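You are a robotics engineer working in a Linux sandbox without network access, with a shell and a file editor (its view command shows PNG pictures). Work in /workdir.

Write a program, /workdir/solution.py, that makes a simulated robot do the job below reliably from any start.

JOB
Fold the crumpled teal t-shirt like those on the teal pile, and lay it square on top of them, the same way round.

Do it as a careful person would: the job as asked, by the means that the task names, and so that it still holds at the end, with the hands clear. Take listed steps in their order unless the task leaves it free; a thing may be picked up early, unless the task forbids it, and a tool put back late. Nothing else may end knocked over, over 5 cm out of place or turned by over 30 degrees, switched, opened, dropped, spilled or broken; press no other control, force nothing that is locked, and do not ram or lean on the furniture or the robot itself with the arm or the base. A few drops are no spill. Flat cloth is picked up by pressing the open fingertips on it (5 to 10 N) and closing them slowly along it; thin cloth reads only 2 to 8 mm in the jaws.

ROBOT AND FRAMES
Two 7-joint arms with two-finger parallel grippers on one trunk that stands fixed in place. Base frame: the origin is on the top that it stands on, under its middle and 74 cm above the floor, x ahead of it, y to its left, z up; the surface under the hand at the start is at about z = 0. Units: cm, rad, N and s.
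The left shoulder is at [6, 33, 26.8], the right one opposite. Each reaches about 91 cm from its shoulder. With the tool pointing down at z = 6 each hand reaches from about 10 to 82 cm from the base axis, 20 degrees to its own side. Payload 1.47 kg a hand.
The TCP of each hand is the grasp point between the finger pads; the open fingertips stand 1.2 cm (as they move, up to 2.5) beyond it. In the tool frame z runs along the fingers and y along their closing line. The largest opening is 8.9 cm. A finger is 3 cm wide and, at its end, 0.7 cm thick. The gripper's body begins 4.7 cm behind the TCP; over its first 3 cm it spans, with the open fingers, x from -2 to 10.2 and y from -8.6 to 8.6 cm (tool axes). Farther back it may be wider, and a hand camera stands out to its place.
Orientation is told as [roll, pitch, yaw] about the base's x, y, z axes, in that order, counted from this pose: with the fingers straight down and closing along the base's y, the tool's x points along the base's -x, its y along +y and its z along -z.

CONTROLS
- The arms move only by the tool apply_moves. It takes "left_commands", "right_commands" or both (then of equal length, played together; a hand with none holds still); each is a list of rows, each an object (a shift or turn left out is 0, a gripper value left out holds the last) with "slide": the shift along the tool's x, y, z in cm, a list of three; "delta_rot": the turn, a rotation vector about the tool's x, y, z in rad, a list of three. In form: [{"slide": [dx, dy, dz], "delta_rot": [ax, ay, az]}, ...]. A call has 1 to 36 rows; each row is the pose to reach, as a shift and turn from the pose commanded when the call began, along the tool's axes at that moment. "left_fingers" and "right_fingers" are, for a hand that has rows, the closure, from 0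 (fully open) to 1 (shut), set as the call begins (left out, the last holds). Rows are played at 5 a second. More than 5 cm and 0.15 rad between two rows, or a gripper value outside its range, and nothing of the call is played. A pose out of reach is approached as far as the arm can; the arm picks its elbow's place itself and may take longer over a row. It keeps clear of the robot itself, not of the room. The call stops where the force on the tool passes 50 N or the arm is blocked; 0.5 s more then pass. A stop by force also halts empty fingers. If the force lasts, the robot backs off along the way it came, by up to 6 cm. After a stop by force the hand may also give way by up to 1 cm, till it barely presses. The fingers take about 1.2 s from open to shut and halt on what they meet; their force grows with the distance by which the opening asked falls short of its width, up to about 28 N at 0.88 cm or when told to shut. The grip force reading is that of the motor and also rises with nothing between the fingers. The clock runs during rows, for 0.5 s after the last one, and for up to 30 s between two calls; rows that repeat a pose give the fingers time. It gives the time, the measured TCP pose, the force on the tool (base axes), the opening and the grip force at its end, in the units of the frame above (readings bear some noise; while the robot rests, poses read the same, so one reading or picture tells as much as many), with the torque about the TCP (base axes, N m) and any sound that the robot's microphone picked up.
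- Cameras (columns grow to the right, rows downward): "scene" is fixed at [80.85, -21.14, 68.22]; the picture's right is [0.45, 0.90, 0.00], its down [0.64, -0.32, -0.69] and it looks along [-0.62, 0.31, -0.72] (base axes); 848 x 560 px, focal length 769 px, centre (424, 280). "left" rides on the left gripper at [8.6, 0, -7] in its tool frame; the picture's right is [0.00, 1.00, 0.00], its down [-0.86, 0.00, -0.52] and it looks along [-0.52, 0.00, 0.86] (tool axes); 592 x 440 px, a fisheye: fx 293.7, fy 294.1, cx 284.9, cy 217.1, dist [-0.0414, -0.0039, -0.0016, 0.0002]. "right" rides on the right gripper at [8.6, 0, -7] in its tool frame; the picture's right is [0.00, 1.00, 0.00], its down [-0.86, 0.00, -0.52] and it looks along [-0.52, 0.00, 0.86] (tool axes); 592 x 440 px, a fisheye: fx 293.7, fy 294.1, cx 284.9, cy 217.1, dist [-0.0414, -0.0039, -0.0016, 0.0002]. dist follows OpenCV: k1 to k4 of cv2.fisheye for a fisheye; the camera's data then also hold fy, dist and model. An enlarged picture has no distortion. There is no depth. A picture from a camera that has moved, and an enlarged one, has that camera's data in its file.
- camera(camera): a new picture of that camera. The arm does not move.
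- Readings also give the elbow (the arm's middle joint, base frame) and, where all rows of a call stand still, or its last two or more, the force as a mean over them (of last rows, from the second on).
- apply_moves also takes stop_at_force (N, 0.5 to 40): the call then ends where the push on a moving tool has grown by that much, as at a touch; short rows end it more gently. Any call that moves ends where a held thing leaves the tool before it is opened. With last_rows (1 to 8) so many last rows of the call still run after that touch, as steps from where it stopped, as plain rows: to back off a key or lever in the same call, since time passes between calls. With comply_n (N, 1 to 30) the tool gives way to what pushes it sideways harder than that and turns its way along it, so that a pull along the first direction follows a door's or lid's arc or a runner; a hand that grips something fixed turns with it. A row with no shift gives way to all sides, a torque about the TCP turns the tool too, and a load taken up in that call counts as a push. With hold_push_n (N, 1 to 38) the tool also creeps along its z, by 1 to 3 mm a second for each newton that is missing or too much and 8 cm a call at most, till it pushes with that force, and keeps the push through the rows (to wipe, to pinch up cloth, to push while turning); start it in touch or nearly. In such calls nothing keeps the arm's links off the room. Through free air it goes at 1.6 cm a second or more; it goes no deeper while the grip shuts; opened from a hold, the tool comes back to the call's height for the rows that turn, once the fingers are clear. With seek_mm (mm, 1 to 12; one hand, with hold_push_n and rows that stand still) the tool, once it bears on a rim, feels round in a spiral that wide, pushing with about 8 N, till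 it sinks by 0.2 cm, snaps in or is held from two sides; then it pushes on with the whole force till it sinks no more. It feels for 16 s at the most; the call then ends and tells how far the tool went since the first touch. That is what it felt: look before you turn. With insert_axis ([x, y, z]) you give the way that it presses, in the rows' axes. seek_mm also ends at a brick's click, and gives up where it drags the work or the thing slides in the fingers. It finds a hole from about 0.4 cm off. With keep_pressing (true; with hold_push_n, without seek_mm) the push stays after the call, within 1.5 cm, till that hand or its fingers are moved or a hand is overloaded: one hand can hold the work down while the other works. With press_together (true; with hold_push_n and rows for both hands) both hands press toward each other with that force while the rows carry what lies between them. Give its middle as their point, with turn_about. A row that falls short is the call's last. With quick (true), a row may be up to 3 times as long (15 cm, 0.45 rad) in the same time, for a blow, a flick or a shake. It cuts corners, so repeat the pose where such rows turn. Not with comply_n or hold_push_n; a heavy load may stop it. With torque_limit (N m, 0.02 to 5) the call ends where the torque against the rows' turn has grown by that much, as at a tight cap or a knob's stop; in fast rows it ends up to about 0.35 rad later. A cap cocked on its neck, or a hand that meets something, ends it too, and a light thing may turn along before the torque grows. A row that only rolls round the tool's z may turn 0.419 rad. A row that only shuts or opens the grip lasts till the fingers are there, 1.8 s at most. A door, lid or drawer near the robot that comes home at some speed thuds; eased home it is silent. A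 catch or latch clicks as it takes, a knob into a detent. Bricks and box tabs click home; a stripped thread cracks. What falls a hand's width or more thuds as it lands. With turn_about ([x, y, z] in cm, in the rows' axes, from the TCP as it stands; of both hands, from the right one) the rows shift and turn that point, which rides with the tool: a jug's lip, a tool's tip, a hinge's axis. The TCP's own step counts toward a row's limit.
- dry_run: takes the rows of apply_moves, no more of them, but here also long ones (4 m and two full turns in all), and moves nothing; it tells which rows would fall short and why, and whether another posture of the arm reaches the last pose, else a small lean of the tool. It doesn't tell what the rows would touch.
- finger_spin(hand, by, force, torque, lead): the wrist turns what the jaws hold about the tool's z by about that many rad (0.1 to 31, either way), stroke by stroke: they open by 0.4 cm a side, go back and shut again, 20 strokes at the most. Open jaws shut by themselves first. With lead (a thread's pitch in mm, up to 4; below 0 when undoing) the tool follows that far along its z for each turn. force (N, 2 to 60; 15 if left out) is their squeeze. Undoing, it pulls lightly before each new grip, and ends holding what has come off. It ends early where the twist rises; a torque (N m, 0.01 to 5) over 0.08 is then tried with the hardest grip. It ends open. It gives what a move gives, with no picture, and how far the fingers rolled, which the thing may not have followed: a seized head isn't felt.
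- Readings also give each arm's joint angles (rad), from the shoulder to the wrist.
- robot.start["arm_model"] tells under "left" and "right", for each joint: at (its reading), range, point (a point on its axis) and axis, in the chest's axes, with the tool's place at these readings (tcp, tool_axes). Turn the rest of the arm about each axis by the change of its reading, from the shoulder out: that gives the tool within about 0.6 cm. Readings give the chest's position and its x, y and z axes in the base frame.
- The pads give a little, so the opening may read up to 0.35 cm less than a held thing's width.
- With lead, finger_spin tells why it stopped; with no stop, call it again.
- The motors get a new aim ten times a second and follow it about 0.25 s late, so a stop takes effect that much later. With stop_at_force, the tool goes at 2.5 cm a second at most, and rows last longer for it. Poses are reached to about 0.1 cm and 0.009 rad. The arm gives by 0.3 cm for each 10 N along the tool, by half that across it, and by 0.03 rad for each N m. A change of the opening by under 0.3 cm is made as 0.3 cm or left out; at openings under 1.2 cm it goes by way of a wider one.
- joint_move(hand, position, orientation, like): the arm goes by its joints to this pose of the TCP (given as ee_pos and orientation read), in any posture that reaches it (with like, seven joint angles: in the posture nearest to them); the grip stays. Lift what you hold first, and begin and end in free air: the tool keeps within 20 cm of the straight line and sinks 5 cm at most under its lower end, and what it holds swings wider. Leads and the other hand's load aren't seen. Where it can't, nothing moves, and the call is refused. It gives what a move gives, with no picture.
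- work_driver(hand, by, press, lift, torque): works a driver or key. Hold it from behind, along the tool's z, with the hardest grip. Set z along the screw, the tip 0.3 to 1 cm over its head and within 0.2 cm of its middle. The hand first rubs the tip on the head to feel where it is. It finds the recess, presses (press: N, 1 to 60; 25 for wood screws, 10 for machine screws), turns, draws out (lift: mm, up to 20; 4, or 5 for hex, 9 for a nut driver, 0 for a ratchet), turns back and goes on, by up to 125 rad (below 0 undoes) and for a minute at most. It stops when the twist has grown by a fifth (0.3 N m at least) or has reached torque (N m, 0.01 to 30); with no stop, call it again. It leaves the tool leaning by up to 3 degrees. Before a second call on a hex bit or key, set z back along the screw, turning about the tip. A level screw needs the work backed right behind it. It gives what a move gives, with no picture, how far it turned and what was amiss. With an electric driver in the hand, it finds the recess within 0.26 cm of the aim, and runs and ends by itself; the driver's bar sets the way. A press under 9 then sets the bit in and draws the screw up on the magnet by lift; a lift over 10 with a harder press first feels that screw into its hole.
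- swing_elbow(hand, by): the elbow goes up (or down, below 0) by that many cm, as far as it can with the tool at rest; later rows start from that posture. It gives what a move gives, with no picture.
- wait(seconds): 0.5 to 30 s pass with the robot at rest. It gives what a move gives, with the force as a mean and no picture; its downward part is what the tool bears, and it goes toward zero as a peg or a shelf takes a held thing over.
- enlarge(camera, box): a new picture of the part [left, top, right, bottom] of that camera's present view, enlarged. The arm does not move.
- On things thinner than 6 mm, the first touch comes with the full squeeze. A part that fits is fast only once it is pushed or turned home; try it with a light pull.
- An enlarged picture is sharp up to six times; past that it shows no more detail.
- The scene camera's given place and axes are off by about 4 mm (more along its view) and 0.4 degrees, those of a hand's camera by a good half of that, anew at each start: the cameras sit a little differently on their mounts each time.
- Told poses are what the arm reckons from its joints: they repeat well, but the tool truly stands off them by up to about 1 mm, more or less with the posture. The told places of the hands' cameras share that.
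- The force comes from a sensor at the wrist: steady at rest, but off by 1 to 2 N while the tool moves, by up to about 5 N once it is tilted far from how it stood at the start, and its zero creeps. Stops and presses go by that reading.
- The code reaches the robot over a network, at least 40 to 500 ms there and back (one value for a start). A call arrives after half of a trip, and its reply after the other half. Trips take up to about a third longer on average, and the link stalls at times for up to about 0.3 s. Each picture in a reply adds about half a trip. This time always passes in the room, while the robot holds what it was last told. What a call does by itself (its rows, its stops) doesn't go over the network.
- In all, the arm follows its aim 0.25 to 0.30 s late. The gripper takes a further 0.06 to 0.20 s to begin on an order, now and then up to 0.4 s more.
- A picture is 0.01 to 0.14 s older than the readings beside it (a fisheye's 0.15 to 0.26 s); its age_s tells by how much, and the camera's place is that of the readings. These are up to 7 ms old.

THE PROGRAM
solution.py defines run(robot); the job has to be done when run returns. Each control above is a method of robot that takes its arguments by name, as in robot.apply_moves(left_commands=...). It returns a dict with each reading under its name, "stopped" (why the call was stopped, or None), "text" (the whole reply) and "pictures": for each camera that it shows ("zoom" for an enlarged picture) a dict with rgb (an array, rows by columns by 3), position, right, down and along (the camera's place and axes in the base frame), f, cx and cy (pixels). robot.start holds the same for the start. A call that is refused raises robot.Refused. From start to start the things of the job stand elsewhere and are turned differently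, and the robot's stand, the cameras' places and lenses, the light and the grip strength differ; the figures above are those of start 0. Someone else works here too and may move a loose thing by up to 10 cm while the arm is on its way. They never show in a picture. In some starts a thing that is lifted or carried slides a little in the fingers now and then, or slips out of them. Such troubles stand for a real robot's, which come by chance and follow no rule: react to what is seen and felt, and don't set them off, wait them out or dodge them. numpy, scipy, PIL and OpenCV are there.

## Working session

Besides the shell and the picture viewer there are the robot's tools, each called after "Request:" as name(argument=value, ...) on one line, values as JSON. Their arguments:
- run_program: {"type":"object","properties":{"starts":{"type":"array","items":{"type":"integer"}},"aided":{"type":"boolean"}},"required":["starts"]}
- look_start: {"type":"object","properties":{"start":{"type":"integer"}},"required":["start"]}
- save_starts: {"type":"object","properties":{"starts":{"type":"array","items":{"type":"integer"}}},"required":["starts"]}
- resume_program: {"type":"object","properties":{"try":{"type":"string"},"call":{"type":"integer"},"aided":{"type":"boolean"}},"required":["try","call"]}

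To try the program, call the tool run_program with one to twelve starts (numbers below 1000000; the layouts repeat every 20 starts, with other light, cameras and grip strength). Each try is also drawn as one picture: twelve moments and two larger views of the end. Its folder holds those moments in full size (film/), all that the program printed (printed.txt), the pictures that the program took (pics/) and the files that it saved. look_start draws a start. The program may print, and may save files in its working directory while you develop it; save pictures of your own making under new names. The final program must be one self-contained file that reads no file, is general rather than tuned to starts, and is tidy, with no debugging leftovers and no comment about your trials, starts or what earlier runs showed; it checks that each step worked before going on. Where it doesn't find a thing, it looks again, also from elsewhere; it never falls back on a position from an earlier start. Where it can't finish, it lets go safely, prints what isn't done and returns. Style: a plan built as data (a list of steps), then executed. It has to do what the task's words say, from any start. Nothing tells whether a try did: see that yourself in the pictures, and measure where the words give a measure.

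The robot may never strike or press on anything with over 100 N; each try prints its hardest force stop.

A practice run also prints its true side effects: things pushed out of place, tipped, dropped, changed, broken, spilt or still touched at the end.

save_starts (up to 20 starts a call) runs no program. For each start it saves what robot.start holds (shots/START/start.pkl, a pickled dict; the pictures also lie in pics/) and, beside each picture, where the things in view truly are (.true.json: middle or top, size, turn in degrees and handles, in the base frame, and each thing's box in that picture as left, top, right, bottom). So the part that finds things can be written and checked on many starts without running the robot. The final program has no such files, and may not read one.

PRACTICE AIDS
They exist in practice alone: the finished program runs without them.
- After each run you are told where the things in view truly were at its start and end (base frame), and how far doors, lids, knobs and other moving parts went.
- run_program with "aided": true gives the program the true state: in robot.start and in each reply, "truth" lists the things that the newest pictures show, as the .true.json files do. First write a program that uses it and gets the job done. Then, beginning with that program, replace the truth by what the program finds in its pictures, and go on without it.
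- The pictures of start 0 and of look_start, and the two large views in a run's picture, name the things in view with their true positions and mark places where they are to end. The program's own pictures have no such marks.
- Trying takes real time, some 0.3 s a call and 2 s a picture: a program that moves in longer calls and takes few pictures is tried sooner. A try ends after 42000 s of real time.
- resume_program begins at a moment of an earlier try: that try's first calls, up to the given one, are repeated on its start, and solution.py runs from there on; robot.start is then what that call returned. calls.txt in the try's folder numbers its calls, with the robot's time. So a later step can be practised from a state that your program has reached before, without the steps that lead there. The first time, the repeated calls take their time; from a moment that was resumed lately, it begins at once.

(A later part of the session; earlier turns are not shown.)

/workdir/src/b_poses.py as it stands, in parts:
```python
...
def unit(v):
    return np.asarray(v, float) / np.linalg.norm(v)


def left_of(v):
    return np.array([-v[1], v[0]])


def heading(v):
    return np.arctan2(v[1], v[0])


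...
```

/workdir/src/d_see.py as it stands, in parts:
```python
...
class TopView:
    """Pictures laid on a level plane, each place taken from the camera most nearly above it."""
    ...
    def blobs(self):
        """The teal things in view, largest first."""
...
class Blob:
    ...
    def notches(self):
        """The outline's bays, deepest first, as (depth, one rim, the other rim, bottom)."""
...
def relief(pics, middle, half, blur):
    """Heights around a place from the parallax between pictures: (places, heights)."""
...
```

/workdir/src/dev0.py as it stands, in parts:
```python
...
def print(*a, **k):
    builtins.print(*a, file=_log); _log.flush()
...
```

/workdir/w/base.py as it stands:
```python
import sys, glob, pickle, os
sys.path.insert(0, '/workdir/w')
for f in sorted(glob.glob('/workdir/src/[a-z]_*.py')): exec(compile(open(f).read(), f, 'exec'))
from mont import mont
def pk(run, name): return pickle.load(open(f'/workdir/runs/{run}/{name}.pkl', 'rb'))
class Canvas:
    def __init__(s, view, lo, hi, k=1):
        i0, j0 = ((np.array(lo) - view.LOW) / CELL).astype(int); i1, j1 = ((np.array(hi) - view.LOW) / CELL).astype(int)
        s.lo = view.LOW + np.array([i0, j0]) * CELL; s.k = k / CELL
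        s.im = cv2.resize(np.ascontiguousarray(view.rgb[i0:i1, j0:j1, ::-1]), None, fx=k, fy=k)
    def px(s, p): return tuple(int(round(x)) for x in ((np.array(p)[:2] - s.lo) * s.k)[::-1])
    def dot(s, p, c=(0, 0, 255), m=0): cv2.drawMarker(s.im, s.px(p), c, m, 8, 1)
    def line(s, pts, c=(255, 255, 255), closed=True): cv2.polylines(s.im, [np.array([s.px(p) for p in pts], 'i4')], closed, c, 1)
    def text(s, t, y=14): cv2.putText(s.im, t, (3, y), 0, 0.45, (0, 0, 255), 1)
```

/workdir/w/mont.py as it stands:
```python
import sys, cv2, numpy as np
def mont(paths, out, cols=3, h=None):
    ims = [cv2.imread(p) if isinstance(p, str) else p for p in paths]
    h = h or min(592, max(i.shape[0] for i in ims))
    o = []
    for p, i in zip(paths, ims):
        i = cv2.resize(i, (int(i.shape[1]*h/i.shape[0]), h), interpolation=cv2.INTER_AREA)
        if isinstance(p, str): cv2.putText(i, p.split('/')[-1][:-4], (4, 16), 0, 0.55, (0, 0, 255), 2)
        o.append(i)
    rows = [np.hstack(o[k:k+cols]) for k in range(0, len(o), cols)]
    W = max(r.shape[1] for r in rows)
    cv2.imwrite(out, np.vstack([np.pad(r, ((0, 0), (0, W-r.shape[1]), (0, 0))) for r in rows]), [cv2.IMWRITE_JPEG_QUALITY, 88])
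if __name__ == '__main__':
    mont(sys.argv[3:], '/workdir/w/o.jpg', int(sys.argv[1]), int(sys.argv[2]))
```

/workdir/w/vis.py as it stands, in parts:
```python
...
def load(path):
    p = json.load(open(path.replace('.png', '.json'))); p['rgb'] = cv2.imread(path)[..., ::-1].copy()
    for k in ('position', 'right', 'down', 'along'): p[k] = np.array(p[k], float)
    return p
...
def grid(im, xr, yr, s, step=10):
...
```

View /workdir/w/o.jpg

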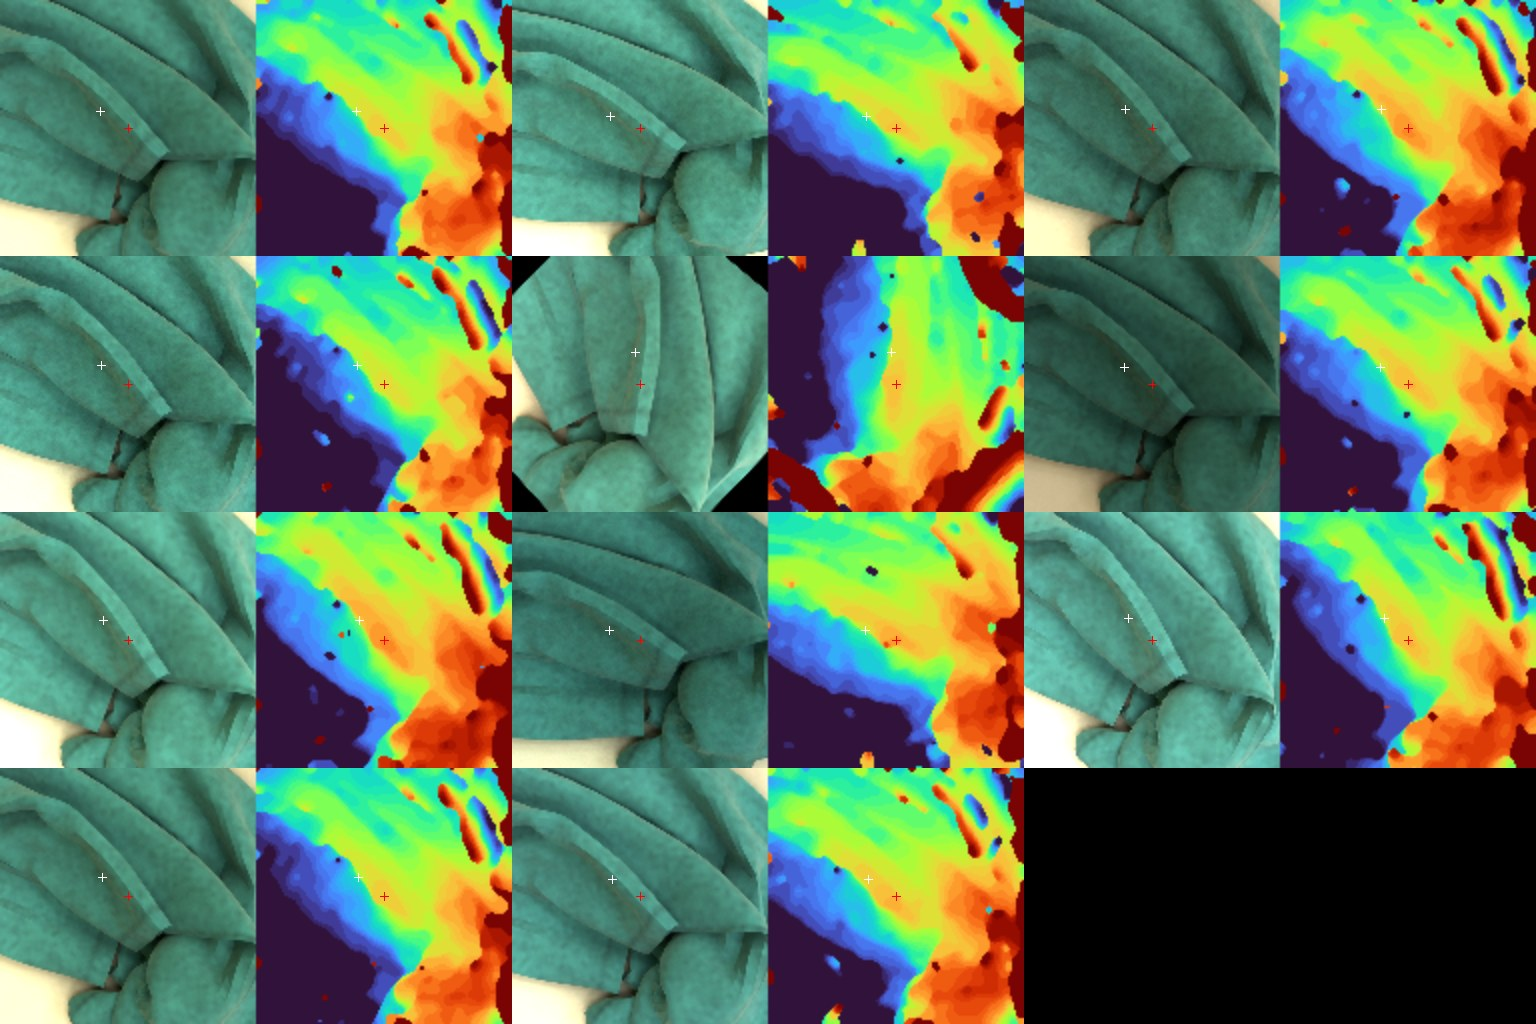

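```bash
cd /workdir; cat > w/t1.py <<'EOF'
exec(open('/workdir/w/base.py').read())
from vis import load, grid
def looks(run):
    fs = sorted(glob.glob(f'runs/{run}/pics/*_left.png') + glob.glob(f'runs/{run}/pics/*_right.png'))
    ps = [load(f) for f in fs if '/000_' not in f]
    return [p for p in ps if p['position'][2] > 36 and p['along'][2] < -0.8]
ims=[]
for r in ('011_start30','012_start30','013_start30','016_start30'):
    ps=looks(r); print(r,len(ps))
    if not ps: continue
    v=TopView(ps[-4:],0.6); c=Canvas(v,(10,-52),(72,32),2); c.im=np.clip(c.im*1.3,0,255).astype('u1')
    c.im=grid(c.im,(10,72),(-52,32),10); c.text(r,30); ims.append(c.im)
mont(ims,'w/o.jpg',2,560)
EOF
python3 w/t1.py
```

```text
011_start30 4
012_start30 8
013_start30 4
016_start30 4
```

View /workdir/w/o.jpg

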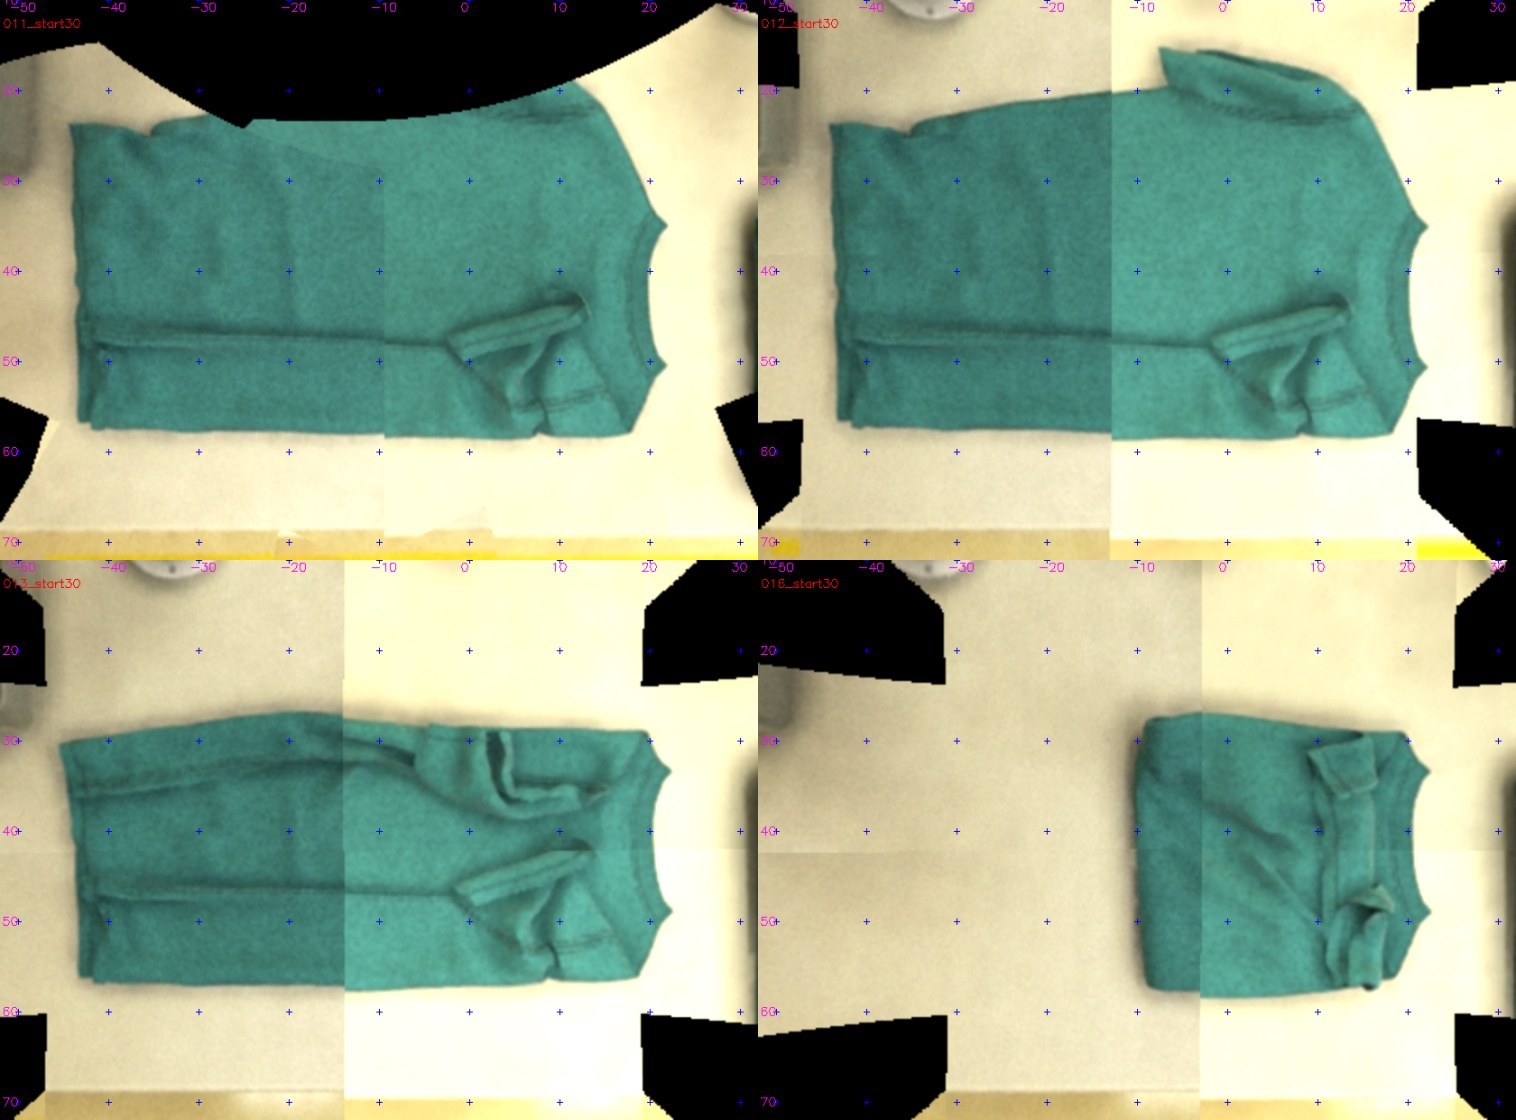

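```bash
cd /workdir; cat > w/t1.py <<'EOF'
exec(open('/workdir/w/base.py').read())
from scipy.ndimage import map_coordinates
ims=[]
for r in sorted(glob.glob('runs/018_*')):
    r=os.path.basename(r)
    if r.endswith('21'): continue
    tr=pk(r,'truth'); t=tr['teal t-shirt'][0]; oc=np.array(t['own_corners']); neck=np.array(t['neck'])
    ps=pk(r,'heap')+[pk(r,'pile')[1]]
    v=TopView(ps,0.5); b=min(v.blobs(),key=lambda b:np.linalg.norm(b.middle-t['centre'][:2]))
    ax=unit((oc[3]-neck)[:2]); g=oc[3][:2]-1.9*ax+0.6*left_of(ax)
    al=np.linalg.eigh(np.cov(b.points.T))[1][:,1]; al*=np.sign((b.middle-b.print.mean(0))@al)
    d,r1,r2,bot=b.notches()[0]; hem=min((r1,r2),key=lambda p:np.linalg.norm(p-bot))
    n=left_of(al); L=lambda p:(np.array([p@al,p@n])).round(1)
    print(r[-2:],b.whole,'ang %.2f'%(heading(al)-heading(ax)),'depth',[round(x[0],1) for x in b.notches()[:2]],'hemerr',L(oc[0][:2]+0.5*ax-hem),'bot',L(bot-hem),'g',L(g-hem),L(g-bot),L(g-b.middle), end=' ')
    xy,h=relief(pk(r,'cuff'),g,5,0.35)
    s=cv2.GaussianBlur(h,(0,0),4); gr=np.dstack(np.gradient(s,0.125)); near=np.linalg.norm(xy-g,axis=2)<2.5
    up=unit(gr[near].mean(0)); print('up %.2f'%(heading(up)-heading(left_of(ax))))
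    ts=np.arange(-3,3.6,0.5); P=g+ts[:,None,None]*up+np.linspace(-1.5,1.5,7)[None,:,None]*left_of(up)
    prof=np.median(map_coordinates(h,np.moveaxis((P-xy[0,0])/0.125,2,0),order=1),1); print('    ',prof.round(1))
    c=Canvas(v,hem-12,hem+12,3); c.line(b.outline); c.dot(hem); c.dot(oc[0][:2]+0.5*ax,(255,0,0)); c.dot(bot,(0,255,255)); c.dot(g,(255,0,255)); ims.append(c.im)
mont(ims[:4],'w/o.jpg',4,360)
EOF
python3 w/t1.py
```

```text
20 True ang -0.03 depth [np.float64(5.2), np.float64(1.3)] hemerr [-3.5  1.6] bot [-2.4  5.6] g [-4.4 12.2] [-1.9  6.6] [ 6.3 -0.2] up -0.81
     [2.8 3.  3.4 3.6 3.6 4.1 5.6 6.2 6.2 5.8 5.6 5.4 5.4 5.4]
22 True ang -0.02 depth [np.float64(5.1), np.float64(1.4)] hemerr [-3.8  1.3] bot [-2.4  5.4] g [-4.6 12. ] [-2.2  6.6] [ 6.2 -0.4] up -0.74
     [2.7 3.  3.3 3.6 3.8 4.  4.8 6.2 6.2 5.9 5.8 5.6 5.4 5.4]
23 True ang -0.06 depth [np.float64(4.9), np.float64(1.5)] hemerr [-3.   1.5] bot [-1.3  5.1] g [-4.2 12.1] [-2.9  7. ] [ 6.3 -0.3] up -0.83
     [3.4 3.4 3.8 4.  4.1 4.5 6.4 6.8 6.7 6.4 6.4 6.  5.8 5.9]
24 True ang -0.03 depth [np.float64(4.9), np.float64(1.3)] hemerr [-3.9  1.4] bot [-2.2  5.2] g [-4.9 12. ] [-2.6  6.9] [ 6.2 -0.3] up -0.81
     [2.4 2.4 2.8 3.2 3.4 3.6 5.2 6.  6.  5.6 5.6 5.2 5.2 5.2]
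25 True ang -0.06 depth [np.float64(13.3), np.float64(2.2)] hemerr [-3.7  1.7] bot [-8.4 14.3] g [-4.8 12.3] [ 3.5 -2. ] [ 6.4 -0.2] up -0.84
     [3.  3.2 3.4 3.6 3.8 4.4 6.1 6.2 6.1 6.  5.8 5.6 5.6 5.5]
26 True ang -0.02 depth [np.float64(5.1), np.float64(2.3)] hemerr [-3.1  1.5] bot [-1.6  5.4] g [-3.8 12.2] [-2.2  6.8] [ 6.3 -0.1] up -0.79
     [2.8 3.  3.4 3.6 3.8 4.2 5.6 6.4 6.4 6.  6.  5.7 5.6 5.6]
27 True ang -0.04 depth [np.float64(5.1), np.float64(1.5)] hemerr [-3.5  1.5] bot [-2.1  5.4] g [-4.5 12.2] [-2.4  6.8] [ 6.1 -0.3] up -0.79
     [3.4 3.4 3.8 4.2 4.2 4.6 6.6 6.8 6.8 6.4 6.4 6.  6.  5.9]
28 True ang -0.03 depth [np.float64(3.9), np.float64(1.4)] hemerr [-3.1  1.4] bot [-3.3  4.4] g [-4. 12.] [-0.7  7.7] [ 6.  -0.4] up 5.51
     [3.2 3.4 3.5 3.8 4.  4.4 6.  6.4 6.5 6.2 6.2 5.9 5.8 5.8]
29 True ang -0.04 depth [np.float64(5.1), np.float64(1.4)] hemerr [-3.2  1.4] bot [-1.9  5.3] g [-4.1 12.1] [-2.2  6.8] [ 6.4 -0.2] up -0.82
     [2.7 3.  3.4 3.6 3.6 4.2 6.  6.4 6.4 6.  6.  5.4 5.4 5.4]
31 True ang -0.04 depth [np.float64(4.9), np.float64(1.6)] hemerr [-3.2  1.2] bot [-1.3  5.1] g [-4.  11.9] [-2.7  6.9] [ 6.1 -0.3] up -0.79
     [2.6 2.8 3.  3.4 3.6 3.7 5.2 6.1 6.2 5.8 5.8 5.6 5.3 5.2]
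32 True ang -0.05 depth [np.float64(4.9), np.float64(1.4)] hemerr [-3.1  1.7] bot [-1.8  5.1] g [-4.1 12.4] [-2.3  7.3] [6.4 0. ] up -0.88
     [3.2 3.4 3.7 4.  4.2 5.7 6.4 6.4 6.1 6.  5.8 5.6 5.6 5.6]
```

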